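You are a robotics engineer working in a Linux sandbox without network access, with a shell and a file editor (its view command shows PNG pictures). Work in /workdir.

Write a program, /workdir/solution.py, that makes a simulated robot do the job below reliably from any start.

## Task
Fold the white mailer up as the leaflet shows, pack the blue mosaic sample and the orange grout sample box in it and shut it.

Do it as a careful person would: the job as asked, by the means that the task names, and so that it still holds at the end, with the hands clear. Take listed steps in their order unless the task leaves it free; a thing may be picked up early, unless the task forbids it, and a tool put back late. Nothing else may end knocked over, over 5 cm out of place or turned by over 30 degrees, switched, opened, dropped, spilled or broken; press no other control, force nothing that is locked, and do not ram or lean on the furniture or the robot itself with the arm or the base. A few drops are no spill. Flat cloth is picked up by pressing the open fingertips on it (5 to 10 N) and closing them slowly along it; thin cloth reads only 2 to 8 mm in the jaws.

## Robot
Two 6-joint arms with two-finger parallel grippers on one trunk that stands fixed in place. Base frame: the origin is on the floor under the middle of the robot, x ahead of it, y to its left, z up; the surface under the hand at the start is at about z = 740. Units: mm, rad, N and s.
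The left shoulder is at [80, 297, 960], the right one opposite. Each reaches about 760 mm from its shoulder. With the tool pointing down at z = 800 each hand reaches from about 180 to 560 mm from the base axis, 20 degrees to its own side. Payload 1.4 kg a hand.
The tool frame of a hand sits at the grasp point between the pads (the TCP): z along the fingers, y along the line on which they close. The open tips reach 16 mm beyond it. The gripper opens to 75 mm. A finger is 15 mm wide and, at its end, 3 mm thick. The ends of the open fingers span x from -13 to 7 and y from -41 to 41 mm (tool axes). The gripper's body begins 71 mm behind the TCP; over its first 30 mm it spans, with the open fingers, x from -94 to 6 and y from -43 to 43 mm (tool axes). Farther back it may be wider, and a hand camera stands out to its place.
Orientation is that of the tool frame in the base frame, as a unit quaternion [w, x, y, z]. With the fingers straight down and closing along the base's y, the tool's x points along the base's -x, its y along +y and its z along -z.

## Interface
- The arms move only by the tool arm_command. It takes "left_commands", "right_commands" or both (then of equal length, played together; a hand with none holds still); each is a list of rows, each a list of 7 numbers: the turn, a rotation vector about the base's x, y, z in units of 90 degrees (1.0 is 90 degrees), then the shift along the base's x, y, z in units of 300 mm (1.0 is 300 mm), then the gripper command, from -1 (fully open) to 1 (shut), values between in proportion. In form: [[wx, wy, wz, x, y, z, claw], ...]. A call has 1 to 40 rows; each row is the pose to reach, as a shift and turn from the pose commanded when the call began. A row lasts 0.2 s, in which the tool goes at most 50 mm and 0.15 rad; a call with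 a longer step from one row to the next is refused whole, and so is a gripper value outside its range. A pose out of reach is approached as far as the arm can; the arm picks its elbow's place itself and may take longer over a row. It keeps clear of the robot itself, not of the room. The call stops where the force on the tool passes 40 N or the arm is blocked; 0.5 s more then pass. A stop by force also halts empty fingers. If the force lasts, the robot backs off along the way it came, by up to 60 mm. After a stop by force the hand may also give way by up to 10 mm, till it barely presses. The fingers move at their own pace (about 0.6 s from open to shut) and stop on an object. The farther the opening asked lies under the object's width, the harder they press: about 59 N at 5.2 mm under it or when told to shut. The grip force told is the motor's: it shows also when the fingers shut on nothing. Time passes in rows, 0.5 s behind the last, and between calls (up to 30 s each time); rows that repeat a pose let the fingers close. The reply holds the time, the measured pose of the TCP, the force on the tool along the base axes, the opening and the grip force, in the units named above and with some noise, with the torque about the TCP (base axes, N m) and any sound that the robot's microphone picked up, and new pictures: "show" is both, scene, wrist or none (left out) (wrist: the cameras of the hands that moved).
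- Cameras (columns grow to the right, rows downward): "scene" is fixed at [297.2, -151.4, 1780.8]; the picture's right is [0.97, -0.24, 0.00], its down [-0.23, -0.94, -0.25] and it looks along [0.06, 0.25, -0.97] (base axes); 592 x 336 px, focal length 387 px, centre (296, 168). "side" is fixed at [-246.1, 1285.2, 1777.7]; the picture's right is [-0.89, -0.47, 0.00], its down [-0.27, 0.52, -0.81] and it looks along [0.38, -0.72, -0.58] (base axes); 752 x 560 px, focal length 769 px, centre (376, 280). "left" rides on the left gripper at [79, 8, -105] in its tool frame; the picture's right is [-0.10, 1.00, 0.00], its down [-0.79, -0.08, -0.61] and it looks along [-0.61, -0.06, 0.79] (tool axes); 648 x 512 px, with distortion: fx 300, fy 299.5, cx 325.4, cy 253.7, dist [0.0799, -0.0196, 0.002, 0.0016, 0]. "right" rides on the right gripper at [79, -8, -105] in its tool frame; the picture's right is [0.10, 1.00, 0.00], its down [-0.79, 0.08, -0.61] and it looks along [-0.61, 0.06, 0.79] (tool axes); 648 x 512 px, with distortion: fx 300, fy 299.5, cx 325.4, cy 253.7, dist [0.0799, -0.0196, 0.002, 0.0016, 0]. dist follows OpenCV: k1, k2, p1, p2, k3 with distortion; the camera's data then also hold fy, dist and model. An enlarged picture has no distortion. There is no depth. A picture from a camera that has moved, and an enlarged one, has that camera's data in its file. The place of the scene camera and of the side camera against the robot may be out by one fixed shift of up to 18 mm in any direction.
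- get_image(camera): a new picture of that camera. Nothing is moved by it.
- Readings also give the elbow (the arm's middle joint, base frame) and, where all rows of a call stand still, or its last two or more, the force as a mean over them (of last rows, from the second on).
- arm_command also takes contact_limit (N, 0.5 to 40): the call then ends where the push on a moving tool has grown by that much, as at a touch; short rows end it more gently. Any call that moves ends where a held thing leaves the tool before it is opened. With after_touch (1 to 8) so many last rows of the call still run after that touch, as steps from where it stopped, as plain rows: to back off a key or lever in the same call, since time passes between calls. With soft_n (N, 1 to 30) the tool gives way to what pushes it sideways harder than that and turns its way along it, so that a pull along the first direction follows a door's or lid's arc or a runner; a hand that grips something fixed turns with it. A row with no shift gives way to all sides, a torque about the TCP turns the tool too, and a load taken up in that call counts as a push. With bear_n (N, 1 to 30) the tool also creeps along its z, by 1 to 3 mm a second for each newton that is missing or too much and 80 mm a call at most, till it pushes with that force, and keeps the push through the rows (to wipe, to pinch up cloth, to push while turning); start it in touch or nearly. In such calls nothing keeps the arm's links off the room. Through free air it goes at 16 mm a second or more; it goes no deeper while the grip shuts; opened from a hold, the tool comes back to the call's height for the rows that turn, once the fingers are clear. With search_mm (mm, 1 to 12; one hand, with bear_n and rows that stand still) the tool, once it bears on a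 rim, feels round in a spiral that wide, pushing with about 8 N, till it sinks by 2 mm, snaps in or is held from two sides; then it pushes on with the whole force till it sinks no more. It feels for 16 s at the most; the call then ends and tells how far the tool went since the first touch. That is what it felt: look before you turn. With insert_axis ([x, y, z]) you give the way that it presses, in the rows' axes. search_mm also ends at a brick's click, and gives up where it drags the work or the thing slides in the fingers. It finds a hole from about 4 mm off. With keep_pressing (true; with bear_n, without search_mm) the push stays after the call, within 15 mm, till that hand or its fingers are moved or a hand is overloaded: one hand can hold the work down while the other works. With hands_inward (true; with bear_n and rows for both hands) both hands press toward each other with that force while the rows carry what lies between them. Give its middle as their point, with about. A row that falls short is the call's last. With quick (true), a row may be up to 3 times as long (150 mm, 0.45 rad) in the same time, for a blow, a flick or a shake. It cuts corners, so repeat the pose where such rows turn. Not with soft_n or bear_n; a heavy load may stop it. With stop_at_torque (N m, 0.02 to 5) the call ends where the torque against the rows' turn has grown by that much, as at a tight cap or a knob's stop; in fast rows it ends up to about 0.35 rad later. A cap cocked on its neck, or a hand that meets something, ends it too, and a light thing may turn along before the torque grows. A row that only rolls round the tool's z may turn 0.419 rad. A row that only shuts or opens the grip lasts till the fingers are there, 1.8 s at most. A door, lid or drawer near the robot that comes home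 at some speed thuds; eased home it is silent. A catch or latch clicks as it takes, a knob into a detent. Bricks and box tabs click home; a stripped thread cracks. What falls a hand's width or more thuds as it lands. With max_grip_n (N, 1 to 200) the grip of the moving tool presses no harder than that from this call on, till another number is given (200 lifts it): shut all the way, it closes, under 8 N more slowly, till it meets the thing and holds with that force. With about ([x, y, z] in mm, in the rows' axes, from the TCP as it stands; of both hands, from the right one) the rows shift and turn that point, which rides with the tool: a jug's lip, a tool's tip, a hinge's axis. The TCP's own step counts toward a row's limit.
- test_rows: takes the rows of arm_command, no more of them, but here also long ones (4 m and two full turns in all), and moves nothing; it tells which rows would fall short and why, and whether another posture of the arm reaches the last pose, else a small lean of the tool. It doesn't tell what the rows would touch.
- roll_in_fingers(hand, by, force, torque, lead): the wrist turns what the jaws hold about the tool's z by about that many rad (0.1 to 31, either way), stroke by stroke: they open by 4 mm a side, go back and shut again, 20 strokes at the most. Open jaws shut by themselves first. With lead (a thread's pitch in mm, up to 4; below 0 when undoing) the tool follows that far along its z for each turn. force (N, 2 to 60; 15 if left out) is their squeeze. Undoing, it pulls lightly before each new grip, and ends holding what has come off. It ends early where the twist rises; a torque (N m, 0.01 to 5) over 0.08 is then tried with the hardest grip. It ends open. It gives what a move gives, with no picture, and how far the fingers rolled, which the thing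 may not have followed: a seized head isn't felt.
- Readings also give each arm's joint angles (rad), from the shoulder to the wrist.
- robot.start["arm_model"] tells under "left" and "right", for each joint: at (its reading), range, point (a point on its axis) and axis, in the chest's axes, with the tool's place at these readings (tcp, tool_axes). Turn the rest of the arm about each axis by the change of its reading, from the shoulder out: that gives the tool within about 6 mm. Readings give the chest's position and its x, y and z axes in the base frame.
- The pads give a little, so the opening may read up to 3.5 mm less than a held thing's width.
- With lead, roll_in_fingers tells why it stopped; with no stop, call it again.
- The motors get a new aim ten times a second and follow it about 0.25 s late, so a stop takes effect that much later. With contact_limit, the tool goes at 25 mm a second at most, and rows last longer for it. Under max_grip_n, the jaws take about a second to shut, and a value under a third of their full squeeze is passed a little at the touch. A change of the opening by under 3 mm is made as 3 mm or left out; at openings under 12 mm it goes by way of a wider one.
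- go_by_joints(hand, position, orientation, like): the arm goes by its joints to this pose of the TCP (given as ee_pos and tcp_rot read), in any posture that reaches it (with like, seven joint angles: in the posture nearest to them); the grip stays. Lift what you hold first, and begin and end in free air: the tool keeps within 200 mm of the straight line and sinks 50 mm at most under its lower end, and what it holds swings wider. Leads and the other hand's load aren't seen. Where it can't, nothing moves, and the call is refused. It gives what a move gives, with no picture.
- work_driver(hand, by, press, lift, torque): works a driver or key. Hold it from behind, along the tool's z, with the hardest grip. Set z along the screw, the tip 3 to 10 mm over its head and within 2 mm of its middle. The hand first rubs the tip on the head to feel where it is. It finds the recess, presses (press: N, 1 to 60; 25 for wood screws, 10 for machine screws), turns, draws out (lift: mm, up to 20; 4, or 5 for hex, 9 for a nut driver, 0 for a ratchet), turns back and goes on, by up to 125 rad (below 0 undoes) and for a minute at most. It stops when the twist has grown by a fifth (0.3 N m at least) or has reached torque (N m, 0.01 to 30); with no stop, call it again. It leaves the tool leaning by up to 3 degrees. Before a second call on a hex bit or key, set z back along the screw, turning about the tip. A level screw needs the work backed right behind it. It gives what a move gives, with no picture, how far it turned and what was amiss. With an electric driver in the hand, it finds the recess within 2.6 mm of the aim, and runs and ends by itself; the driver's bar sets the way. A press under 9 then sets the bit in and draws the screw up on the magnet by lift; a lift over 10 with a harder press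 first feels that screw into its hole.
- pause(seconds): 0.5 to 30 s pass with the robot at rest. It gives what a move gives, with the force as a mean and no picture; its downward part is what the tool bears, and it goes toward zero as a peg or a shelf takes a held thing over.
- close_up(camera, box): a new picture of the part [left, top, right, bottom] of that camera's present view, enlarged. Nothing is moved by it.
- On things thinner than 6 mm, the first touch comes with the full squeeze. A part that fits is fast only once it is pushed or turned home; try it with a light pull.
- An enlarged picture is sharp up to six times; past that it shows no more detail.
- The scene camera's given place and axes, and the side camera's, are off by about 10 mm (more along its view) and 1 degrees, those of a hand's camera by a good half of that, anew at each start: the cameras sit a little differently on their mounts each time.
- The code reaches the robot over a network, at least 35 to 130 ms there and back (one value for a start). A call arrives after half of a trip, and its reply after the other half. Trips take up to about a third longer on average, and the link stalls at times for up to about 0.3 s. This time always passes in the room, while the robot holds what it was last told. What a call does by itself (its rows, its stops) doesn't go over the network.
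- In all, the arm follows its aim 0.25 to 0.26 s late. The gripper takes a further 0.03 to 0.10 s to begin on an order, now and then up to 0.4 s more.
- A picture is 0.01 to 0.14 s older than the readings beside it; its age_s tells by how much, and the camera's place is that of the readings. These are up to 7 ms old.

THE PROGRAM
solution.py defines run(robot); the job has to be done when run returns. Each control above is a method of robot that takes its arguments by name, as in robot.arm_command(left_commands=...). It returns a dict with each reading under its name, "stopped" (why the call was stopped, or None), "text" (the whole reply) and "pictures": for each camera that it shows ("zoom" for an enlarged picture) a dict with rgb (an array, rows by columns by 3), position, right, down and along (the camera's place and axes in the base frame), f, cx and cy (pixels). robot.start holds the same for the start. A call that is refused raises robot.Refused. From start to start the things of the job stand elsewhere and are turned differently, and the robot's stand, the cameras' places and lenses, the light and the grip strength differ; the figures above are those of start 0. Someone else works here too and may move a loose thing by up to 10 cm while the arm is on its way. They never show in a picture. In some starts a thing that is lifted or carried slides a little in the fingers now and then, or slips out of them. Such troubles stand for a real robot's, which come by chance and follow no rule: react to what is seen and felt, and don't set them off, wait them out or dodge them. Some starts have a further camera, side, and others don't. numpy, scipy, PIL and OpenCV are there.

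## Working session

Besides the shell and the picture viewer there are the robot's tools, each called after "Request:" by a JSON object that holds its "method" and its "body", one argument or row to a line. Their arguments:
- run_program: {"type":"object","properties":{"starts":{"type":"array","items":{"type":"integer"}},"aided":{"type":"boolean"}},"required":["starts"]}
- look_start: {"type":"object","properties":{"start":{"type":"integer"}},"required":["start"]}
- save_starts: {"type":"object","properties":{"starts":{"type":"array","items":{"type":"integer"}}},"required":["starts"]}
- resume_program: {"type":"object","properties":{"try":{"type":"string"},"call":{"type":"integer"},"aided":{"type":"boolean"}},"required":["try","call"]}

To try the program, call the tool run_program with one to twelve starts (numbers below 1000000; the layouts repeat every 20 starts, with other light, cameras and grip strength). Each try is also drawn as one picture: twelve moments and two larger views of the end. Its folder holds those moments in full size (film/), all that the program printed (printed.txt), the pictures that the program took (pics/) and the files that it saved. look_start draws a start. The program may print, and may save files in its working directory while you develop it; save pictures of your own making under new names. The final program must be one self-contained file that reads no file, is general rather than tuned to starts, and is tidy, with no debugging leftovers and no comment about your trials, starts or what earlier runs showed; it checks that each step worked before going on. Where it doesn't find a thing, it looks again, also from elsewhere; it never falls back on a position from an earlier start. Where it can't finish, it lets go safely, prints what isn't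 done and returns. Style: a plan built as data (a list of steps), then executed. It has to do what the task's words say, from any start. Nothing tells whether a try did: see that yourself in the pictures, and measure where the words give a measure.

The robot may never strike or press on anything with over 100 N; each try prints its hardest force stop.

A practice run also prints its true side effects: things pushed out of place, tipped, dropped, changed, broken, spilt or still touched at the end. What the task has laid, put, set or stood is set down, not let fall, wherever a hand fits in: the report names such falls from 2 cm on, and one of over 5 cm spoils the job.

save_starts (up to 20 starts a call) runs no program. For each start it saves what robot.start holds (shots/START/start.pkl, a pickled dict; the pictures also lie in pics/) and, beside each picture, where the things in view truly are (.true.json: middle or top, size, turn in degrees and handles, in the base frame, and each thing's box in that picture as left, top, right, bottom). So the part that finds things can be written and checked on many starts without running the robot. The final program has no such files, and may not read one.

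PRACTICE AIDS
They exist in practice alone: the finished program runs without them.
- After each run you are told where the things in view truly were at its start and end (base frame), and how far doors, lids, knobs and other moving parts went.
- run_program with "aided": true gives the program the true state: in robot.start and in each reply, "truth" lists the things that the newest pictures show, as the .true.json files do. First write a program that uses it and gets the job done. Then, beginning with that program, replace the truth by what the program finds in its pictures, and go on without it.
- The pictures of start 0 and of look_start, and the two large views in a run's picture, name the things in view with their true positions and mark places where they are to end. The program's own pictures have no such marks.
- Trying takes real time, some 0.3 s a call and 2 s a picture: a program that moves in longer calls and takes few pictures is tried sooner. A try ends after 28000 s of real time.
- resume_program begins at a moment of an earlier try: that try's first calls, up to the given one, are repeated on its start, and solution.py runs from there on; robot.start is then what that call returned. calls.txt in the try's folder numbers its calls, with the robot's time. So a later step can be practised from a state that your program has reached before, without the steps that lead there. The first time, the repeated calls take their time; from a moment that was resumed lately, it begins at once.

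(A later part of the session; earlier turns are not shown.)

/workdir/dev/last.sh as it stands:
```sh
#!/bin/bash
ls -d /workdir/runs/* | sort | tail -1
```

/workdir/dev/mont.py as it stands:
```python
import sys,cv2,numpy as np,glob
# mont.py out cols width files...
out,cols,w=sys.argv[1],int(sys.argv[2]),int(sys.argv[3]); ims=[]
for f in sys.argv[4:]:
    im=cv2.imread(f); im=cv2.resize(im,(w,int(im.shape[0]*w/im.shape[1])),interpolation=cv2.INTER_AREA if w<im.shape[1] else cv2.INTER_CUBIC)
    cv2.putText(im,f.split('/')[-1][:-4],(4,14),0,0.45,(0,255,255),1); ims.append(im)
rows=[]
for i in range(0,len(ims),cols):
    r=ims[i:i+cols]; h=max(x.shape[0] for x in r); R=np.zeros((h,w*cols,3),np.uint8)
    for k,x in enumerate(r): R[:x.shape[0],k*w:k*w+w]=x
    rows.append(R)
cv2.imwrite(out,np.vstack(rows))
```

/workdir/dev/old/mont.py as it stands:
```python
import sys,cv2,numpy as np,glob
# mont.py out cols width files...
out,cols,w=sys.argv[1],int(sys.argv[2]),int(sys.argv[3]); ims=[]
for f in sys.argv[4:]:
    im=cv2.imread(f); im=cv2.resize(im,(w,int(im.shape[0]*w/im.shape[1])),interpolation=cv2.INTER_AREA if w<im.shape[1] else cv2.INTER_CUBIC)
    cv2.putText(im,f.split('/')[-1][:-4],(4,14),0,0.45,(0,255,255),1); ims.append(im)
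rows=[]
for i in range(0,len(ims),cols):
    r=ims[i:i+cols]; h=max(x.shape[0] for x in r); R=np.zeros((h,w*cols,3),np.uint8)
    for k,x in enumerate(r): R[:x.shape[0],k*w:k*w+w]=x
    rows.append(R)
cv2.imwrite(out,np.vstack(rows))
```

```bash
cd /workdir/dev; cat core.py vis.py rig.py calib.py
```

```text
import math
from itertools import product
import numpy as np
import cv2
from scipy.ndimage import map_coordinates
from scipy.spatial.distance import cdist
from scipy.spatial.transform import Rotation

# ---------------------------------------------------------------- geometry

def vec(*a):
    return np.array(a, float)


def unit(v):
    v = np.asarray(v, float)
    return v / np.linalg.norm(v)


def cross(a, b):
    return vec(a[1] * b[2] - a[2] * b[1], a[2] * b[0] - a[0] * b[2], a[0] * b[1] - a[1] * b[0])


def rot(w):
    return cv2.Rodrigues(np.asarray(w, float))[0]


def rotvec(R):
    return Rotation.from_matrix(R).as_rotvec()


def rx(deg):
    return rot([math.radians(deg), 0, 0])


def ry(deg):
    return rot([0, math.radians(deg), 0])


def rz(deg):
    return rot([0, 0, math.radians(deg)])


def sind(deg):
    return math.sin(math.radians(deg))


def cosd(deg):
    return math.cos(math.radians(deg))


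def frame(z, x):
    """Tool axes with the fingers along z and the camera's side toward x."""
    z = unit(z)
    x = unit(np.asarray(x, float) - z * np.dot(x, z))
    return np.column_stack([x, cross(z, x), z])


# ---------------------------------------------------------------- the arms

TIP = 16.0
TABLE = 740.0
SHOULDER = {"left": vec(60, 300, 960), "right": vec(60, -300, 960)}
Q_MIN = vec(-2.58, -1.535, 0.40, -1.535, -1.535, -2.059)
Q_MAX = vec(2.58, 2.059, 3.054, 1.535, 1.535, 2.059)
FLANGE = np.array([[0, 0, 1.0], [0, 1, 0], [-1, 0, 0]])
STIFFNESS = vec(80, 80, 80, 10, 10, 10)
DEAD_BAND = vec(0.0045, 0.014, 0.011, 0.009, 0.009, 0.007)
SAG = vec(0, -0.003, 0, -0.002, -0.001, 0)


def chain(side, q):
    """Fingertip, tool axes, and each joint's point and axis."""
    R = rot([0, 0, q[0]])
    across = R[:, 1]
    shoulder = SHOULDER[side] + 20 * R[:, 0]
    elbow = shoulder + R @ rot([0, q[1], 0]) @ vec(0, 0, 264)
    wrist = elbow + R @ rot([0, q[1] + q[2] - math.pi / 2, 0]) @ vec(245, 0, 60)
    R = R @ rot([0, q[1] + q[2] + q[3] - math.pi / 2, 0])
    centre, yaw_axis = wrist + 74 * R[:, 0], R[:, 2]
    R = R @ rot([0, 0, q[4]]) @ rot([q[5], 0, 0]) @ FLANGE
    points = np.array([SHOULDER[side], shoulder, elbow, wrist, centre, centre])
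    axes = np.array([vec(0, 0, 1), across, across, across, yaw_axis, R[:, 2]])
    return centre + R @ vec(44, 0, 166.3 + TIP), R, points, axes


def solve(side, tip, R):
    """Joint angles that put the fingertip there, or None."""
    w = tip - R @ vec(44, 0, 166.3 + TIP) - SHOULDER[side]
    q1 = math.atan2(w[1], w[0])
    local = rot([0, 0, -q1]) @ R
    q5 = math.asin(np.clip(local[1, 2], -1, 1))
    pitch = math.atan2(-local[2, 2], local[0, 2])
    r, h = math.hypot(w[0], w[1]) - 20 - 74 * math.cos(pitch), w[2] + 74 * math.sin(pitch)
    fore = math.hypot(245, 60)
    c = (r * r + h * h - 264 ** 2 - fore ** 2) / (2 * 264 * fore)
    if abs(c) > 1:
        return None
    bend = math.acos(c)
    q2 = math.atan2(r, h) - math.atan2(fore * math.sin(bend), 264 + fore * math.cos(bend))
    q3 = bend + math.atan2(60, 245)
    q4 = (pitch - q2 - q3 + 1.5 * math.pi) % (2 * math.pi) - math.pi
    roll = (rot([0, pitch, 0]) @ rot([0, 0, q5])).T @ local @ FLANGE.T
    return vec(q1, q2, q3, q4, q5, math.atan2(roll[2, 1], roll[1, 1]))


def slack(q):
    """How far (rad) a posture is from the nearest joint limit."""
    return -9.0 if q is None else min((q - Q_MIN).min(), (Q_MAX - q).min())


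def jacobian(side, q):
    tip, _, points, axes = chain(side, q)
    return np.vstack([np.cross(axes, tip - points).T, axes.T])


def gravity_torque(side, q):
    tip, R, P, A = chain(side, q)
    centres = np.array([(P[1] + P[2]) / 2, (P[2] + P[3]) / 2, (P[3] + P[4]) / 2, P[4], tip + R @ vec(-40, 0, -100)])
    weights = vec(1.47, 0.98, 0.47, 0.4, 0.72) * 9.81e-3
    torque = np.zeros(6)
    for j in range(1, 6):
        arm = weights[j - 1:] @ (centres[j - 1:] - P[j])
        torque[j] = arm[0] * A[j][1] - arm[1] * A[j][0]
    return torque


# ---------------------------------------------------------------- cameras

def axes_of(pic):
    return Rotation.from_matrix(np.column_stack([pic["right"], pic["down"], pic["along"]])).as_matrix()


def project(pic, Q):
    """Pixels of points given in the camera's frame."""
    z = np.maximum(Q[..., 2], 1e-3)
    x, y = Q[..., 0] / z, Q[..., 1] / z
    if "dist" in pic:
        k1, k2, p1, p2, k3 = pic["dist"]
        r2 = np.minimum(x * x + y * y, 2.5)
        d = 1 + k1 * r2 + k2 * r2 ** 2 + k3 * r2 ** 3
        x, y = x * d + 2 * p1 * x * y + p2 * (r2 + 2 * x * x), y * d + p1 * (r2 + 2 * y * y) + 2 * p2 * x * y
    return np.stack([pic["cx"] + pic["f"] * x, pic["cy"] + pic.get("fy", pic["f"]) * y], -1)


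def rays(pic, uv):
    K = np.array([[pic["f"], 0, pic["cx"]], [0, pic.get("fy", pic["f"]), pic["cy"]], [0, 0, 1.0]])
    xy = cv2.undistortPoints(np.asarray(uv, float).reshape(-1, 1, 2), K, np.array(pic.get("dist", [0] * 5), float))
    return np.column_stack([xy.reshape(-1, 2), np.ones(len(xy))])


def sample(image, uv, order=1):
    return map_coordinates(image, [uv[..., 1] - 0.5, uv[..., 0] - 0.5], order=order, mode="nearest")


# ---------------------------------------------------------------- the hands

WIDE = 75.0
ERROR_PRIOR = vec(*[0] * 12, 0.6e-3, 1e-3, 10e-3, 3e-3, 0, 0, 0, 0, -0.006)
ERROR_SIGMA = vec(0.02, 0.02, 0.02, 0.05, 0.05, 0.06, 6, 6, 6, 0.008, 0.008, 0.008,
                  0.5e-3, 1e-3, 3e-3, 3e-3, 2, 2, 1.5, 0.003, 0.003)
PLAY = vec(0.0025, 0.0006, 0, 0, 0.0012, 0.001)
FLEX = vec(0.06, 0.06, 0.07, 0.08, 0.06, 0.06)


def rows_between(side, q0, q1):
    """How many rows a straight way in the joints needs."""
    fastest = 0
    poses = [chain(side, q0 + (q1 - q0) * t)[:2] for t in np.linspace(0, 1, 9 if np.abs(q1 - q0).max() > 0.1 else 2)]
    for (p0, R0), (p1, R1) in zip(poses, poses[1:]):
        shift = np.linalg.norm(p1 - p0 - TIP * (R1 - R0)[:, 2])
        fastest = max(fastest, shift / 44, np.linalg.norm(rotvec(R1 @ R0.T)) / 0.135)
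    return max(1, math.ceil(fastest * (len(poses) - 1)))


class Hand:
    """One arm: its readings, what it was last told, and how its readings err."""

    def __init__(self, side, start):
        self.side = side
        self.error = ERROR_PRIOR.copy()
        self.read(start)
        self.aim = self.q.copy()
        self.way = np.zeros(6)
        self.jaws = min(self.gap, WIDE)
        self.push = np.zeros(6)
        self.goal = self.pose()
        pic, (tip, R, _, _) = start["pictures"][side], chain(side, self.q)
        self.mount = R.T @ (pic["position"] - tip), R.T @ axes_of(pic)

    def read(self, reply):
        j, s = reply[self.side + "_joint angles"], (-1 if self.side == "left" else 1)
        q = vec(s * j[0], j[1], j[3], j[4], -s * (j[5] - math.pi / 2), s * j[6])
        self.q = q
        self.gap = reply[self.side + "_finger_gap"]
        self.grip = reply[self.side + "_grip_force"]
        self.force = np.array(reply[self.side + "_ft_force"], float)

    def drift(self, q, error):
        return error[:6] + vec(0, *error[12:16], 0) * gravity_torque(self.side, q)

    def model(self, q, give, error):
        """True fingertip pose for these motor angles."""
        tip, R, _, _ = chain(self.side, q + self.drift(q, error) - give)
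        tilt, foot = rot([*error[19:21], 0]), SHOULDER[self.side]
        return foot + error[16:19] + tilt @ (tip - foot), tilt @ R

    def lean(self):
        """How far the links trail their motors, by play and by bending under a push."""
        lag = self.aim - self.q
        return PLAY * np.tanh(lag / 0.003) + FLEX * (lag - np.clip(lag, SAG - DEAD_BAND, SAG + DEAD_BAND))

    def pose(self):
        return self.model(self.q, self.lean(), self.error)

    def felt(self):
        """The force with which the fingertip pushes, as the joints' lag shows it."""
        A = jacobian(self.side, self.q)[:3].T / 1000 / (STIFFNESS * DEAD_BAND)[:, None]
        return np.linalg.solve(A.T @ A + 0.01 * np.eye(3), A.T @ ((self.aim - self.q - SAG) / DEAD_BAND))

    def lens(self, error):
        return self.mount[0] + error[6:9], rot(error[9:12]) @ self.mount[1]

    def camera(self):
        (tip, R), (p, C) = self.pose(), self.lens(self.error)
        return tip + R @ p, R @ C

    def posture(self, tip, R):
        """Motor angles for a true fingertip pose, or None."""
        tilt, foot = rot([*self.error[19:21], 0]), SHOULDER[self.side]
        q = solve(self.side, foot + tilt.T @ (tip - foot - self.error[16:19]), tilt.T @ R)
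        return None if q is None else q - self.drift(q, self.error)


class Trouble(Exception):
    pass


class Rig:
    """Both hands, moved along true fingertip paths in spite of soft, sticky joints."""

    def __init__(self, robot):
        self.robot = robot
        self.reply = robot.start
        self.hands = {side: Hand(side, robot.start) for side in SHOULDER}
        self.views = {k: v for k, v in robot.start["pictures"].items() if k not in SHOULDER}

    def call(self, name, **args):
        self.reply = getattr(self.robot, name)(**args)
        if "left_ee_pos" in self.reply:
            for hand in self.hands.values():
                hand.read(self.reply)
        return self.reply

    def send(self, aims, **options):
        """Plays lists of (joint aim, jaws), one list for each moving hand."""
        count = max(len(a) for a in aims.values())
        aims = {s: a + [a[-1]] * (count - len(a)) for s, a in aims.items()}
        steps = {s: [] for s in aims}
        last = {s: self.hands[s].aim for s in aims}
        for k in range(count):
            parts = max(rows_between(s, last[s], a[k][0]) for s, a in aims.items())
            for s, a in aims.items():
                steps[s] += [(last[s] + (a[k][0] - last[s]) * (i + 1) / parts, a[k][1]) for i in range(parts)]
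                last[s] = a[k][0]
        total = len(next(iter(steps.values())))
        for first in range(0, total, 40):
            args = {}
            for s, a in steps.items():
                p0, R0, _, _ = chain(s, self.hands[s].aim)
                rows = []
                for q, jaws in a[first:first + 40]:
                    p, R, _, _ = chain(s, q)
                    shift = p - p0 - TIP * (R - R0)[:, 2]
                    rows.append([*map(float, rotvec(R @ R0.T) / (math.pi / 2)), *map(float, shift / 300), float(np.clip(1 - 2 * jaws / WIDE, -1, 1))])
                args[s + "_commands"] = rows
            if first + 40 >= total:
                args.update(options)
            reply = self.call("arm_command", **args)
            halted = reply["stopped"] or "short" in reply["text"]
            for s, a in steps.items():
                hand = self.hands[s]
                hand.aim, hand.jaws = a[first:first + 40][-1]
                if halted:
                    hand.aim = hand.q.copy()
                    hand.goal, hand.push = hand.pose(), np.zeros(6)
            if halted:
                raise Trouble("the arm was stopped: " + str(reply["stopped"] or reply["text"]))

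    def aims_along(self, side, stops, step=30.0, turn=7.0):
        """Joint aims through stops (tip, axes, jaws, push); None keeps the last value."""
        hand = self.hands[side]
        (tip0, R0), jaws, push0 = hand.goal, hand.jaws, hand.push
        q0, out = hand.q, []
        for stop in stops:
            tip, R, jaws, push = [b if a is None else a for a, b in zip([*stop, None, None, None], (tip0, R0, jaws, push0))]
            push, w = np.r_[push, 0, 0, 0, 0, 0][:6], rotvec(R @ R0.T)
            n = max(1, math.ceil(np.linalg.norm(tip - tip0) / step), math.ceil(math.degrees(np.linalg.norm(w)) / turn),
                    math.ceil(np.linalg.norm((push - push0)[:3]) / 4))
            for t in np.arange(1, n + 1) / n:
                q = hand.posture(tip0 + t * (tip - tip0), rot(t * w) @ R0)
                if slack(q) < 0:
                    raise Trouble("the %s hand cannot reach %s" % (side, np.round(tip)))
                hand.way = np.clip(hand.way + (q - q0) / 0.0015, -1, 1)
                load = jacobian(side, q).T @ (push0 + t * (push - push0)) / 1000
                out.append((np.clip(q + SAG + (DEAD_BAND + PLAY) * hand.way + load * (1 + FLEX) / STIFFNESS, Q_MIN, Q_MAX), jaws))
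                q0 = q
            tip0, R0, push0 = tip, R, push
        hand.goal, hand.push = (tip0, R0), push0
        return out

    def move(self, paths, step=30.0, turn=7.0, rest=1, **options):
        aims = {s: self.aims_along(s, stops, step, turn) for s, stops in paths.items()}
        self.send({s: a + [a[-1]] * rest for s, a in aims.items()}, **options)

    def swing(self, side, postures, jaws=None, **options):
        """Goes by the joints through these postures, in free air."""
        hand, aims = self.hands[side], []
        for q0, q in zip([hand.q, *postures], postures):
            hand.way = np.clip((q - q0) / 0.0015, -1, 1)
            aims.append((q + SAG + DEAD_BAND * hand.way, hand.jaws if jaws is None else jaws))
        hand.goal, hand.push = hand.model(postures[-1], PLAY * hand.way, hand.error), np.zeros(6)
        self.send({side: aims + aims[-1:]}, **options)

    def settle(self, *sides, within=1.2, tries=3):
        """Trims the aim of free hands till their tips stand at the goal."""
        for _ in range(tries):
            aims = {}
            for s in sides:
                hand = self.hands[s]
                if np.linalg.norm(hand.pose()[0] - hand.goal[0]) < within:
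                    continue
                miss = hand.posture(*hand.goal) - hand.posture(*hand.pose())
                way = np.sign(miss) * (np.abs(miss) * np.linalg.norm(jacobian(s, hand.q)[:3], axis=0) > 0.4)
                lead = way * np.maximum(way * (hand.aim - hand.q), 0.8 * DEAD_BAND + way * SAG)
                hand.way = np.where(way == 0, hand.way, way)
                aims[s] = [(np.clip(np.where(way == 0, hand.aim, hand.q + miss + lead), Q_MIN, Q_MAX), hand.jaws)] * 2
            if not aims:
                return
            self.send(aims)

    def anchor(self, side):
        """Takes the place where the hand stands as its goal."""
        hand = self.hands[side]
        hand.goal, hand.way = hand.pose(), np.zeros(6)

    def touch(self, side, way, far, force=5.0, step=1.5):
        """Feels along way till the tip meets something; returns whether it did."""
        hand = self.hands[side]
        start, R = hand.goal
        for k in range(1, int(far / step) + 1):
            before = hand.pose()[0]
            self.move({side: [(start + way * step * k, R)]}, rest=0)
            if k > 1 and hand.felt() @ way > force and (hand.pose()[0] - before) @ way < 0.5 * step:
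                self.anchor(side)
                return True
        return False


# ---------------------------------------------------------------- the flat blank as a calibration target

OUTLINE = [
    [(-126.7, 11), (-126.7, 100)], [(-124.5, 100), (-122.5, 135)], [(-122, 135), (-110, 159.5), (-70, 159.5)],
    [(-65.5, 160), (-65.5, 166.5)], [(-61.7, 168), (-58.2, 233.6), (-46, 233.6)], [(-21, 233.6), (21, 233.6)],
    [(46, 233.6), (58.2, 233.6), (61.7, 168)], [(65.5, 166.5), (65.5, 160)],
    [(70, 159.6), (110.2, 159.6), (122.5, 135)], [(123, 135), (125, 100)],
    [(131, 97.5), (135.2, 109.5), (147.5, 122.6), (165.8, 136.3), (183, 146), (227.5, 146), (245, 92)],
    [(254, 87.5), (290, 87.5)], [(309.5, 67), (309.5, 0)],
    [(46.8, 99), (20.5, 99), (20.5, 94.6), (46.8, 94.6), (46.8, 99)],
    [(-20.5, 99), (-46.8, 99), (-46.8, 94.6), (-20.5, 94.6), (-20.5, 99)]]
APEXES = np.array([[5.5, -38.7, -0.5], [5.5, 38.7, -0.5]])


def outline_points():
    points, normals = [], []
    for line in OUTLINE:
        for a, b in zip(np.array(line, float), np.array(line[1:], float)):
            length = np.linalg.norm(b - a)
            t = (b - a) / length
            for s in np.arange(1.5, length - 1.2, 3):
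                for m in (1, -1):
                    points.append([a[0] + s * t[0], m * (a[1] + s * t[1]), 3])
                    normals.append([-t[1], m * t[0], 0])
    return np.array(points), np.array(normals)


def fit_blank(pic, p, C, reaches=(34, 24, 14, 8, 4, 3)):
    """Refines a camera's pose (p, C) in the blank's frame; returns it with the count of matched edge points."""
    P, N = outline_points()
    blue = cv2.GaussianBlur(pic["rgb"][..., 2].astype(np.float32), (0, 0), 0.7)
    dark = (cv2.GaussianBlur(pic["rgb"].max(2), (0, 0), 1.5) < 60).astype(np.uint8)
    dark = cv2.dilate(cv2.morphologyEx(dark, cv2.MORPH_OPEN, np.ones((9, 9))), np.ones((11, 11)))
    size = vec(*blue.shape[::-1])
    index = np.arange(len(P))
    for reach in reaches:
        uv = project(pic, (P - p) @ C)
        along = project(pic, (P + np.cross(N, [0, 0, 0.5]) - p) @ C) - uv
        n = along[:, ::-1] * [1, -1] / (np.linalg.norm(along, axis=1)[:, None] + 1e-9)
        n *= np.sign(((project(pic, (P + 0.5 * N - p) @ C) - uv) * n).sum(1))[:, None]
        s = np.arange(-reach - 1, reach + 1.01, 0.5)
        line = uv[:, None] + s[None, :, None] * n[:, None]
        profile = sample(blue, line)
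        fall = (profile[:, :-2] - profile[:, 2:]) * (1 - sample(dark, line, 0)[:, 1:-1])
        k = np.clip(np.argmax(fall * (1 - 0.5 * (s[1:-1] / reach) ** 2), 1), 1, fall.shape[1] - 2)
        a, b, c = fall[index, k - 1], fall[index, k], fall[index, k + 1]
        found = uv + n * (s[1:-1][k] + 0.5 * np.clip(0.5 * (a - c) / np.minimum(a - 2 * b + c, -1e-3), -1, 1))[:, None]
        seen = ((P - p) @ C[:, 2] > 30) & (uv > 4).all(1) & (uv < size - 4).all(1) & (b > 6)

        def miss(x):
            return ((project(pic, (P - p - x[:3]) @ rot(x[3:] / 200) @ C) - found) * n).sum(1)

        for _ in range(4):
            r = miss(np.zeros(6))
            J = np.column_stack([(miss(e) - r) / 1e-3 for e in np.eye(6) * 1e-3])
            w = seen / (1 + (r / max(0.5, reach / 6)) ** 2) ** 2
            information = J.T @ (J * w[:, None])
            x = -np.linalg.solve(information + 0.01 * np.eye(6), J.T @ (w * r))
            p, C = p + x[:3], rot(x[3:] / 200) @ C
    good = seen & (np.abs(r) < 1.2)
    return p, C, information, good.sum(), good.sum() / max(seen.sum(), 1)


def find_apexes(pics):
    """Pixels of the two open fingertips, from pictures with changing backgrounds."""
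    steady = np.percentile([pic["rgb"][..., 2] for pic in pics], 85, axis=0).astype(np.float32)
    out = []
    for a, b in ((170, 328), (328, 490)):
        part = steady[150:300, a:b]
        level = (np.percentile(part[-25:], 5) + np.median(part[:30])) / 2
        big = cv2.resize(part, None, fx=8, fy=8, interpolation=cv2.INTER_CUBIC)
        _, labels, stats, _ = cv2.connectedComponentsWithStats((big < level).astype(np.uint8))
        v, u = np.nonzero(labels == 1 + np.argmax(stats[1:, 4]))
        out.append((a + (u[v < v.min() + 8].mean() + 0.5) / 8, 150 + v.min() / 8))
    return np.array(out)


def adjust(rig, shots, place):
    """Fits both arms' errors and the blank's place (x, y, heading) to the shots."""
    sides, n = list(shots), len(ERROR_PRIOR)
    apexes = {s: find_apexes([shot["pic"] for shot in shots[s]]) for s in sides if len(shots[s]) >= 3}

    def misfit(x, side):
        hand, error = rig.hands[side], ERROR_PRIOR + x[:n] * ERROR_SIGMA
        origin, B = vec(place[0] + x[n], place[1] + x[n + 1], TABLE), rz(place[2] + x[n + 2] / 4)
        lens_p, lens_C = hand.lens(error)
        out = [x[:n]]
        for shot in shots[side]:
            tip, R = hand.model(shot["q"], shot["lean"], error)
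            E = B.T @ R @ lens_C @ shot["C"].T
            out.append(shot["weight"] @ vec(*(B.T @ (tip + R @ lens_p - origin) - shot["p"]), 200 * E[2, 1], 200 * E[0, 2], 200 * E[1, 0]))
        if side in apexes:
            out.append(3 * (project(shots[side][0]["pic"], (APEXES - lens_p) @ lens_C) - apexes[side]).ravel())
        return np.concatenate(out)

    x = np.concatenate([(rig.hands[s].error - ERROR_PRIOR) / ERROR_SIGMA for s in sides] + [np.zeros(3)])
    for _ in range(4):
        H, g = np.diag([0.0] * (len(x) - 3) + [0.003] * 3), np.zeros(len(x))
        for k, s in enumerate(sides):
            own = np.r_[k * n:k * n + n, len(x) - 3:len(x)]
            r = misfit(x[own], s)
            J = np.column_stack([(misfit(x[own] + e, s) - r) / 1e-3 for e in np.eye(n + 3) * 1e-3])
            w = np.ones(len(r))
            w[n:] = 1 / np.sqrt(1 + (r[n:] / 2) ** 2)
            H[np.ix_(own, own)] += J.T @ (J * w[:, None])
            g[own] += J.T @ (w * r)
        x -= np.linalg.solve(H, g)
    for k, s in enumerate(sides):
        rig.hands[s].error = ERROR_PRIOR + x[k * n:k * n + n] * ERROR_SIGMA
        rig.hands[s].misfit = np.sqrt(np.mean(misfit(np.r_[x[k * n:k * n + n], x[-3:]], s)[n:] ** 2))
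    return place + x[-3:] * [1, 1, 0.25]


def shot_of(hand, pic, place):
    origin, B = vec(place[0], place[1], TABLE), rz(place[2])
    p, C = hand.camera()
    p, C, information, count, share = fit_blank(pic, B.T @ (p - origin), B.T @ C)
    if count < 100 or share < 0.6:
        return None
    spread = np.linalg.inv(information + 1e-4 * np.eye(6)) * 2 + np.diag([0.6] * 3 + [0.4] * 3) ** 2
    return dict(pic=pic, q=hand.q.copy(), lean=hand.lean(), p=p, C=C, weight=np.linalg.cholesky(np.linalg.inv(spread)).T)
```

Request:
{"method": "resume_program", "body": {
  "try": "043_start3",
  "call": 131,
  "aided": true
}}

```text
start 3: the program ran to its end; ended at 324 s after 104 calls; force stops 0; side effects: sample mailer front is still touched; picture: runs/045_start3/film.png
truly, at the start (base frame, mm): white mailer middle [397.0, 145.0, 741.0], turned -91.0 degrees; blue mosaic sample middle [439.0, -185.0, 760.0], turned -83.0 degrees; white mailer inside top [401.0, 145.0, 743.0], turned -91.0 degrees; orange grout sample box middle [528.0, -176.0, 761.0], turned -88.0 degrees; white mailer front wall middle [302.0, 147.0, 741.0], turned to 0.0 degrees (shut 90.0, open 0.0); white mailer left front ear middle [305.0, 275.0, 741.0], turned to -0.0 degrees (shut 90.0, open 0.0); white mailer left outer wall middle [400.0, 280.0, 741.0], turned to 0.0 degrees (shut 90.0, open 0.0); white mailer left wall top middle [400.0, 314.0, 741.0], turned to 0.0 degrees (shut 90.0, open 0.0); white mailer back wall middle [493.0, 143.0, 741.0], turned to -0.0 degrees (shut 90.0, open 0.0); white mailer left back ear middle [494.0, 271.0, 741.0], turned to 0.0 degrees (shut 90.0, open 0.0); white mailer right front ear middle [300.0, 18.0, 741.0], turned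 to -0.0 degrees (shut 90.0, open 0.0); white mailer left inner wall middle [401.0, 349.0, 741.0], turned to 0.0 degrees (shut 90.0, open 0.0); white mailer right outer wall middle [394.0, 10.0, 741.0], turned to 0.0 degrees (shut 90.0, open 0.0); blue work shorts middle [514.0, -368.0, 772.0], its own corners (two of the hem, then the upper outer ends) [[554.0, -320.0, 741.0], [444.0, -340.0, 741.0], [427.0, -317.0, 766.0], [557.0, -277.0, 745.0]], the middle of its top edge [429.0, -360.0, 785.0], 20% lying open; white mailer right wall top middle [393.0, -25.0, 741.0], turned to 0.0 degrees (shut 90.0, open 0.0); white mailer right back ear middle [489.0, 14.0, 741.0], turned to 0.0 degrees (shut 90.0, open 0.0)
truly, at the end (base frame, mm): white mailer middle [429.0, 220.0, 741.0], turned -94.0 degrees; blue mosaic sample middle [439.0, -185.0, 760.0], turned -83.0 degrees; white mailer inside top [433.0, 220.0, 743.0], turned -94.0 degrees; orange grout sample box middle [528.0, -176.0, 761.0], turned -88.0 degrees; white mailer front wall middle [366.0, 224.0, 773.0], turned to 91.1 degrees (shut 90.0, open 0.0); white mailer left front ear middle [383.0, 351.0, 772.0], turned to 17.0 degrees (shut 90.0, open 0.0); white mailer right front ear middle [358.0, 96.0, 772.0], turned to 1.1 degrees (shut 90.0, open 0.0); white mailer left inner wall middle [441.0, 397.0, 780.0], turned to 0.3 degrees (shut 90.0, open 0.0); white mailer left back ear middle [484.0, 330.0, 777.0], turned to 62.6 degrees (shut 90.0, open 0.0); white mailer left outer wall middle [438.0, 355.0, 743.0], turned to 1.9 degrees (shut 90.0, open 0.0); white mailer right outer wall middle [420.0, 85.0, 742.0], turned to 0.6 degrees (shut 90.0, open 0.0); white mailer left wall top middle [440.0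, 387.0, 747.0], turned to 71.4 degrees (shut 90.0, open 0.0); white mailer left lid wing middle [533.0, 329.0, 864.0], turned to 0.1 degrees (shut 90.0, open 0.0); white mailer back wall middle [501.0, 215.0, 772.0], turned to 75.2 degrees (shut 90.0, open 0.0); white mailer right wall top middle [418.0, 51.0, 742.0], turned to 1.2 degrees (shut 90.0, open 0.0); white mailer right back ear middle [492.0, 87.0, 771.0], turned to 0.6 degrees (shut 90.0, open 0.0)
truly, parts that move: white mailer front wall turns from 90 (shut) to 0 (open) degrees: 0 at the start, 0 to 91.9 on the way, 91.1 at the end; white mailer left front ear turns from 90 (shut) to 0 (open) degrees: -0 at the start, -1 to 112.4 on the way, 17 at the end; white mailer left outer wall turns from 90 (shut) to 0 (open) degrees: 0 at the start, -1.7 to 16.6 on the way, 1.9 at the end; white mailer left wall top turns from 90 (shut) to 0 (open) degrees: 0 at the start, -1.2 to 122.4 on the way, 71.4 at the end; white mailer back wall turns from 90 (shut) to 0 (open) degrees: -0 at the start, -0.2 to 139.9 on the way, 75.2 at the end; white mailer left back ear turns from 90 (shut) to 0 (open) degrees: 0 at the start, -9.5 to 111.8 on the way, 62.6 at the end; white mailer right front ear turns from 90 (shut) to 0 (open) degrees: -0 at the start, -0 to 2.9 on the way, 1.1 at the end; white mailer left inner wall turns from 90 (shut) to 0 (open) degrees: 0 at the start, -0.9 to 10.3 on the way, 0.3 at the end
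```

```bash
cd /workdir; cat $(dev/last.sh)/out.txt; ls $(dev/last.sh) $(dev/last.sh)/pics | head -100
```

```text
   choose right 13 ('trunk', (-28, 36, -40, 1))
136    face grip r tip [-91.7 -27.   25.3] err [-2.1  1.  -1.5] rot [ 0.3  0.6 -0.1] F [-0.3 -0.3  0.4] gap 2.2 grip 59.6
139    taken 45 shift 4.1 r tip [-88.3 -28.4  23.6] err [-0.7 -1.4 -1.7] rot [-0.2  0.4 -0.2] F [-2.4 -1.7 -0.4] gap 2.1 grip 59.1
145    pinned r tip [-58.2 -27.   33.6] err [0. 0. 0.] rot [-0.5 -0.5 -0.2] F [-0.3 -1.2 -8.5] gap 2.1 grip 59.0
147 t=0 look box [406.5 236.4  -0.6] off (array([ 6.5,  1.4, -0.6]), 741.0, 0) B=76 F=92 LBE=-2 LFE=16
SAVED f call 149
   choose left 22 ('left inner', ((0, 45, 180), (-15, 48, 225)))
152    ear l tip [-20.2  89.1  31.4] err [-0.  -1.5 -0.8] rot [-0.1  0.5  0.3] F [-0.  -1.3  0.1] gap 0.0 grip 42.3
154 t=0 ear box [406.5 236.4  -0.6] off (array([0., 0., 0.]), 741.0, 0) B=76 F=92 LBE=-2 LFE=112
159 t=0 look box [406.5 236.4  -0.6] off (array([0., 0., 0.]), 741.0, 0) B=76 F=92 LBE=-2 LFE=63
   choose left 21 ('left wing', ((-20, 45, 180), (-15, 48, 225)))
164    ear l tip [30.6 88.2 40.6] err [-0.1 -0.2 -2. ] rot [-0.1 -0.2 -0.1] F [ 0.9 -1.9 -0.2] gap 0.0 grip 41.8
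166 t=0 ear box [406.5 236.4  -0.6] off (array([0., 0., 0.]), 741.0, 0) B=75 F=92 LBE=112 LFE=63
171 t=0 look box [406.5 236.4  -0.6] off (array([0., 0., 0.]), 741.0, 0) B=75 F=92 LBE=63 LFE=63
SAVED g call 173
   choose left 22 ('table', (-25, 1))
177    tilted r tip [-65.  -31.6  47.4] err [-0.7  2.7  3.8] rot [ 0.  -0.3 -0.1] F [-0.   0.2 -0.9] gap 2.1 grip 58.7
179 t=0 tilted box [409.5 237.4  -0.9] off (array([ 3. ,  1. , -0.2]), 761.0, 8) B=75 F=92 LBE=63 LFE=63 RT=4
181    curled l tip [  3.6 146.9  70.7] err [ 3.6  9.8 -3.9] rot [ 2.1 -1.1 -0. ] F [ 1.2 -3.6 -1. ] gap 0.0 grip 41.9
183 t=0 curled box [415.5 228.4  -1.8] off (array([ 9. , -8. , -1.1]), 756.0, 6) B=75 F=90 LBE=63 LFE=63 LI=10 LO=4 LT=98 RT=4
184    under l tip [ -0.5 148.4  11. ] err [-0.5  1.4  0.5] rot [ 0.4 -0.1 -0.1] F [ 1.2 -1.2 -0.2] gap 0.0 grip 41.4
186 t=0 under box [415.5 228.4  -1.8] off (array([ 9. , -8. , -1.2]), 756.0, 6) B=75 F=91 LBE=63 LFE=63 LT=52 RT=4
188    pinned r tip [-51.1 -29.   38.6] err [0. 0. 0.] rot [-0.6 -2.3  0.9] F [-1.2 -2.4 -7.4] gap 2.4 grip 59.1
190 t=0 flat box [422.5 236.4  -0.9] off (array([16. ,  0. , -0.2]), 744.0, 3) B=75 F=86 LBE=62 LFE=65 LO=14 LT=51
191    outer l tip [ 14.2 153.1  13.1] err [ 14.2  45.7 -31.4] rot [12.3 -5.4  0.3] F [ -1.5 -11.6   3.5] gap 0.0 grip 41.4
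193 t=0 outer box [429.5 234.4  -0.3] off (array([23. , -2. ,  0.4]), 746.0, 2) B=75 F=85 LBE=62 LFE=66 LO=17 LT=57
196 t=0 look box [427.5 236.4   0.3] off (array([21. ,  0. ,  0.9]), 743.0, 1) B=75 F=89 LBE=62 LFE=63 LO=6 LT=50
SAVED h call 198
   choose left 26 ('other arm', (-24, 1))
200    roll -48 54 l tip [  5.4 132.8  58.9] err [5.4 7.9 0.4] rot [ 1.3 -1.9  0.2] F [ 0.3 -3.6 -1.1] gap 54.2 grip 1.2
202 t=0 roll box [428.5 232.4  -0.8] off (array([ 1. , -4. , -1.1]), 741.0, 0) B=75 F=89 LBE=62 LFE=63 LI=7 LO=6 LT=107
203    roll -48 54 l tip [ 14.4 108.6  63. ] err [14.4 21.7  5.4] rot [ 3.9 -4.   1.1] F [  1.  -10.5  -3.9] gap 54.4 grip 2.5
205 t=0 roll box [430.5 225.4  -3.2] off (array([  3. , -11. ,  -3.5]), 741.0, 0) B=75 F=91 LBE=73 LFE=64 LI=7 LO=4 LT=122
206    roll -30 54 l tip [ 15.6 102.5  56.2] err [15.6 21.4  5.2] rot [ 4.1 -3.7  1.3] F [ 0.4 -9.2 -3.6] gap 54.6 grip 2.9
208 t=0 roll box [430.5 224.4  -3.3] off (array([  3. , -12. ,  -3.5]), 741.0, 0) B=75 F=91 LBE=73 LFE=64 LI=7 LO=4 LT=122
209    roll -15 50 l tip [18.7 95.1 56.5] err [18.7 14.7 12.5] rot [ 3.2 -4.5  0.6] F [-0.3 -7.4 -3. ] gap 49.6 grip 2.5
211 t=0 roll box [430.5 224.4  -3.6] off (array([  3. , -12. ,  -3.9]), 741.0, 0) B=75 F=91 LBE=73 LFE=65 LI=6 LO=4 LT=122
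212    roll 0 42 l tip [ 6.8 56.5 42.8] err [  6.8 -27.    5.3] rot [-5.5 -1.7 -2.4] F [-0.1 -0.1 -1.6] gap 40.8 grip 0.1
214 t=0 roll box [430.5 224.4  -3.4] off (array([  3. , -12. ,  -3.7]), 741.0, 0) B=75 F=91 LBE=63 LFE=66 LO=3 LT=72
215    roll 0 30 l tip [-6.  61.7 32.5] err [ -6.  -27.8  -5. ] rot [-5.8  1.4 -2.2] F [-0.3  0.   0.6] gap 29.8 grip 0.1
217 t=0 roll box [430.5 224.4  -3.3] off (array([  3. , -12. ,  -3.6]), 741.0, 0) B=75 F=91 LBE=63 LFE=66 LO=3 LT=72
218    roll 0 19 l tip [ 1.7 72.4 37.4] err [  1.7 -22.6  -0.1] rot [-4.8 -0.1 -2.1] F [-0.7  0.3  2.6] gap 18.9 grip 0.0
220 t=0 roll box [430.5 224.4  -3.3] off (array([  3. , -12. ,  -3.6]), 741.0, 0) B=75 F=91 LBE=63 LFE=66 LO=3 LT=72
221    closed l tip [-6.5 97.9 33.2] err [-6.5 -1.6 -4.3] rot [-0.9  1.3 -0.3] F [-0.   0.3 -0.8] gap 0.0 grip 42.8
223 t=0 closed box [430.5 224.4  -3.3] off (array([  3. , -12. ,  -3.6]), 741.0, 0) B=75 F=91 LBE=63 LFE=59 LO=3 LT=72
SAVED i call 223
224    drag l tip [-33.5  94.4  14.9] err [-33.5  -5.1 -22.6] rot [-0.7  7.4  0.2] F [-1.5  0.1 -5.4] gap 0.0 grip 42.2
226 t=0  box [430.5 224.4  -3.1] off (array([  3. , -12. ,  -3.3]), 742.0, 0) B=75 F=91 LBE=63 LT=72
227    hard l tip [-33.6  95.   15. ] err [-33.6  -4.5 -22.5] rot [-0.9  7.3  0.1] F [-1.5 -0.  -5.4] gap 0.0 grip 42.0
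229 t=0  box [430.5 225.4  -3.1] off (array([  3. , -11. ,  -3.3]), 742.0, 0) B=75 F=91 LBE=63 LT=72
233 t=0 look box [429.5 225.4  -2.6] off (array([  2. , -11. ,  -2.9]), 741.0, 0) B=75 F=91 LBE=63 LFE=17 LT=71
/workdir/runs/045_start3:
calls.txt
film
film.png
look_149.pkl
look_161.pkl
look_173.pkl
look_198.pkl
look_235.pkl
out.txt
pics
printed.txt
solution.py
state_f.pkl
state_g.pkl
state_h.pkl
state_i.pkl

/workdir/runs/045_start3/pics:
158_right.json
158_right.png
174_zoom.json
174_zoom.png
175_zoom.json
175_zoom.png
176_left.json
176_left.png
178_right.json
178_right.png
182_zoom.json
182_zoom.png
183_zoom.json
183_zoom.png
188_zoom.json
188_zoom.png
189_zoom.json
189_zoom.png
190_left.json
190_left.png
191_right.json
191_right.png
195_zoom.json
195_zoom.png
196_zoom.json
196_zoom.png
201_zoom.json
201_zoom.png
202_zoom.json
202_zoom.png
203_left.json
203_left.png
204_right.json
204_right.png
209_zoom.json
209_zoom.png
210_zoom.json
210_zoom.png
213_zoom.json
213_zoom.png
214_zoom.json
214_zoom.png
217_zoom.json
217_zoom.png
218_zoom.json
218_zoom.png
221_zoom.json
221_zoom.png
222_zoom.json
222_zoom.png
224_zoom.json
224_zoom.png
225_zoom.json
225_zoom.png
227_zoom.json
227_zoom.png
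228_zoom.json
228_zoom.png
229_left.json
229_left.png
230_right.json
230_right.png
233_zoom.json
233_zoom.png
234_zoom.json
234_zoom.png
236_zoom.json
236_zoom.png
237_zoom.json
237_zoom.png
240_zoom.json
240_zoom.png
241_zoom.json
241_zoom.png
243_zoom.json
243_zoom.png
244_zoom.json
244_zoom.png
246_zoom.json
246_zoom.png
247_zoom.json
```

View /workdir/runs/045_start3/film.png

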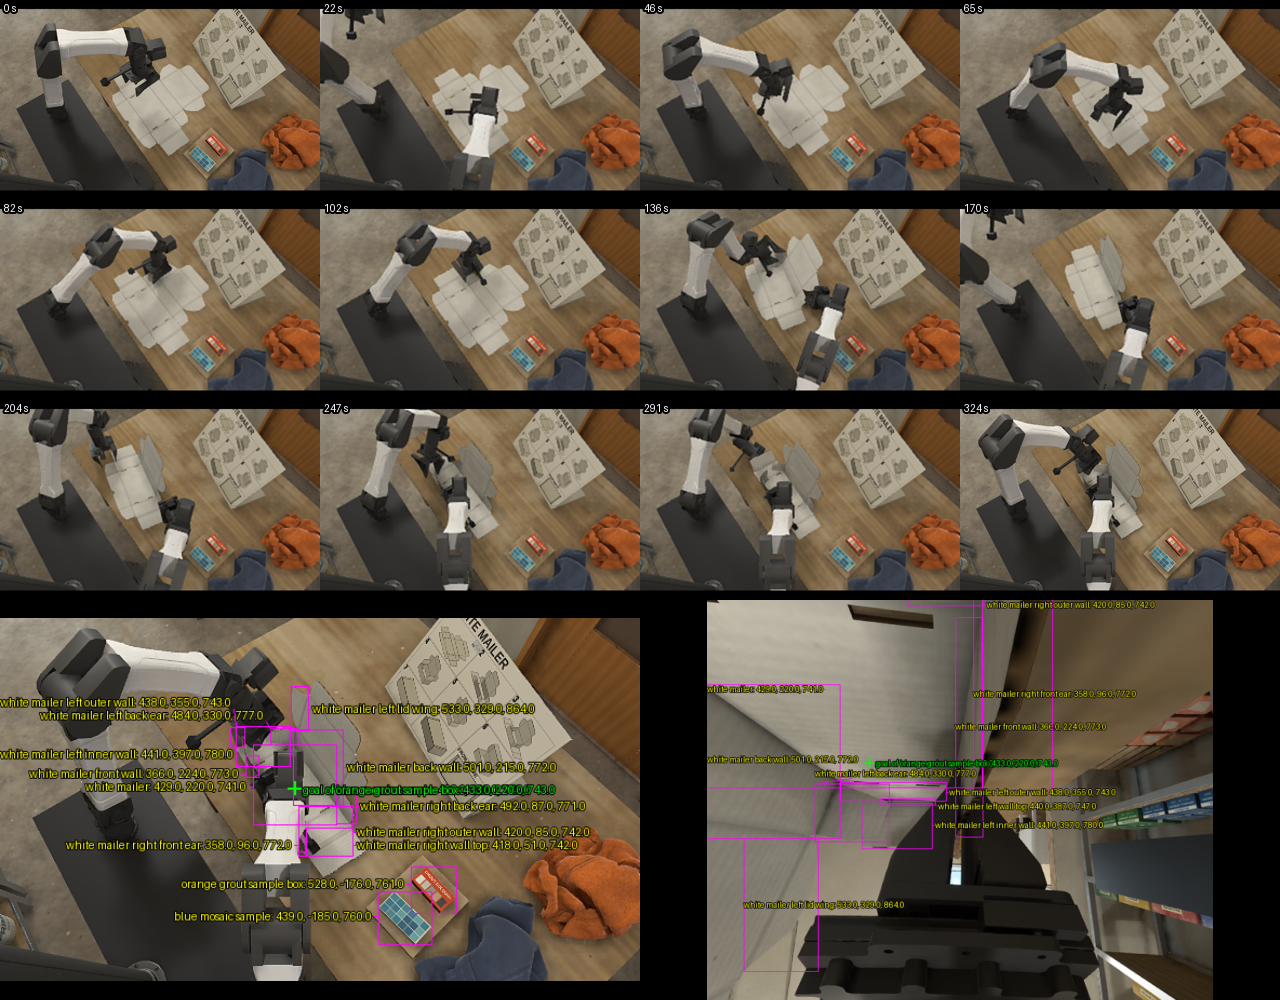

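```bash
cd /workdir/runs/045_start3/pics; python3 ../../../dev/mont.py /tmp/a.png 4 480 209_zoom.png 210_zoom.png 213_zoom.png 214_zoom.png 217_zoom.png 218_zoom.png 221_zoom.png 222_zoom.png 224_zoom.png 225_zoom.png 227_zoom.png 228_zoom.png
```

```text
(no output)
```

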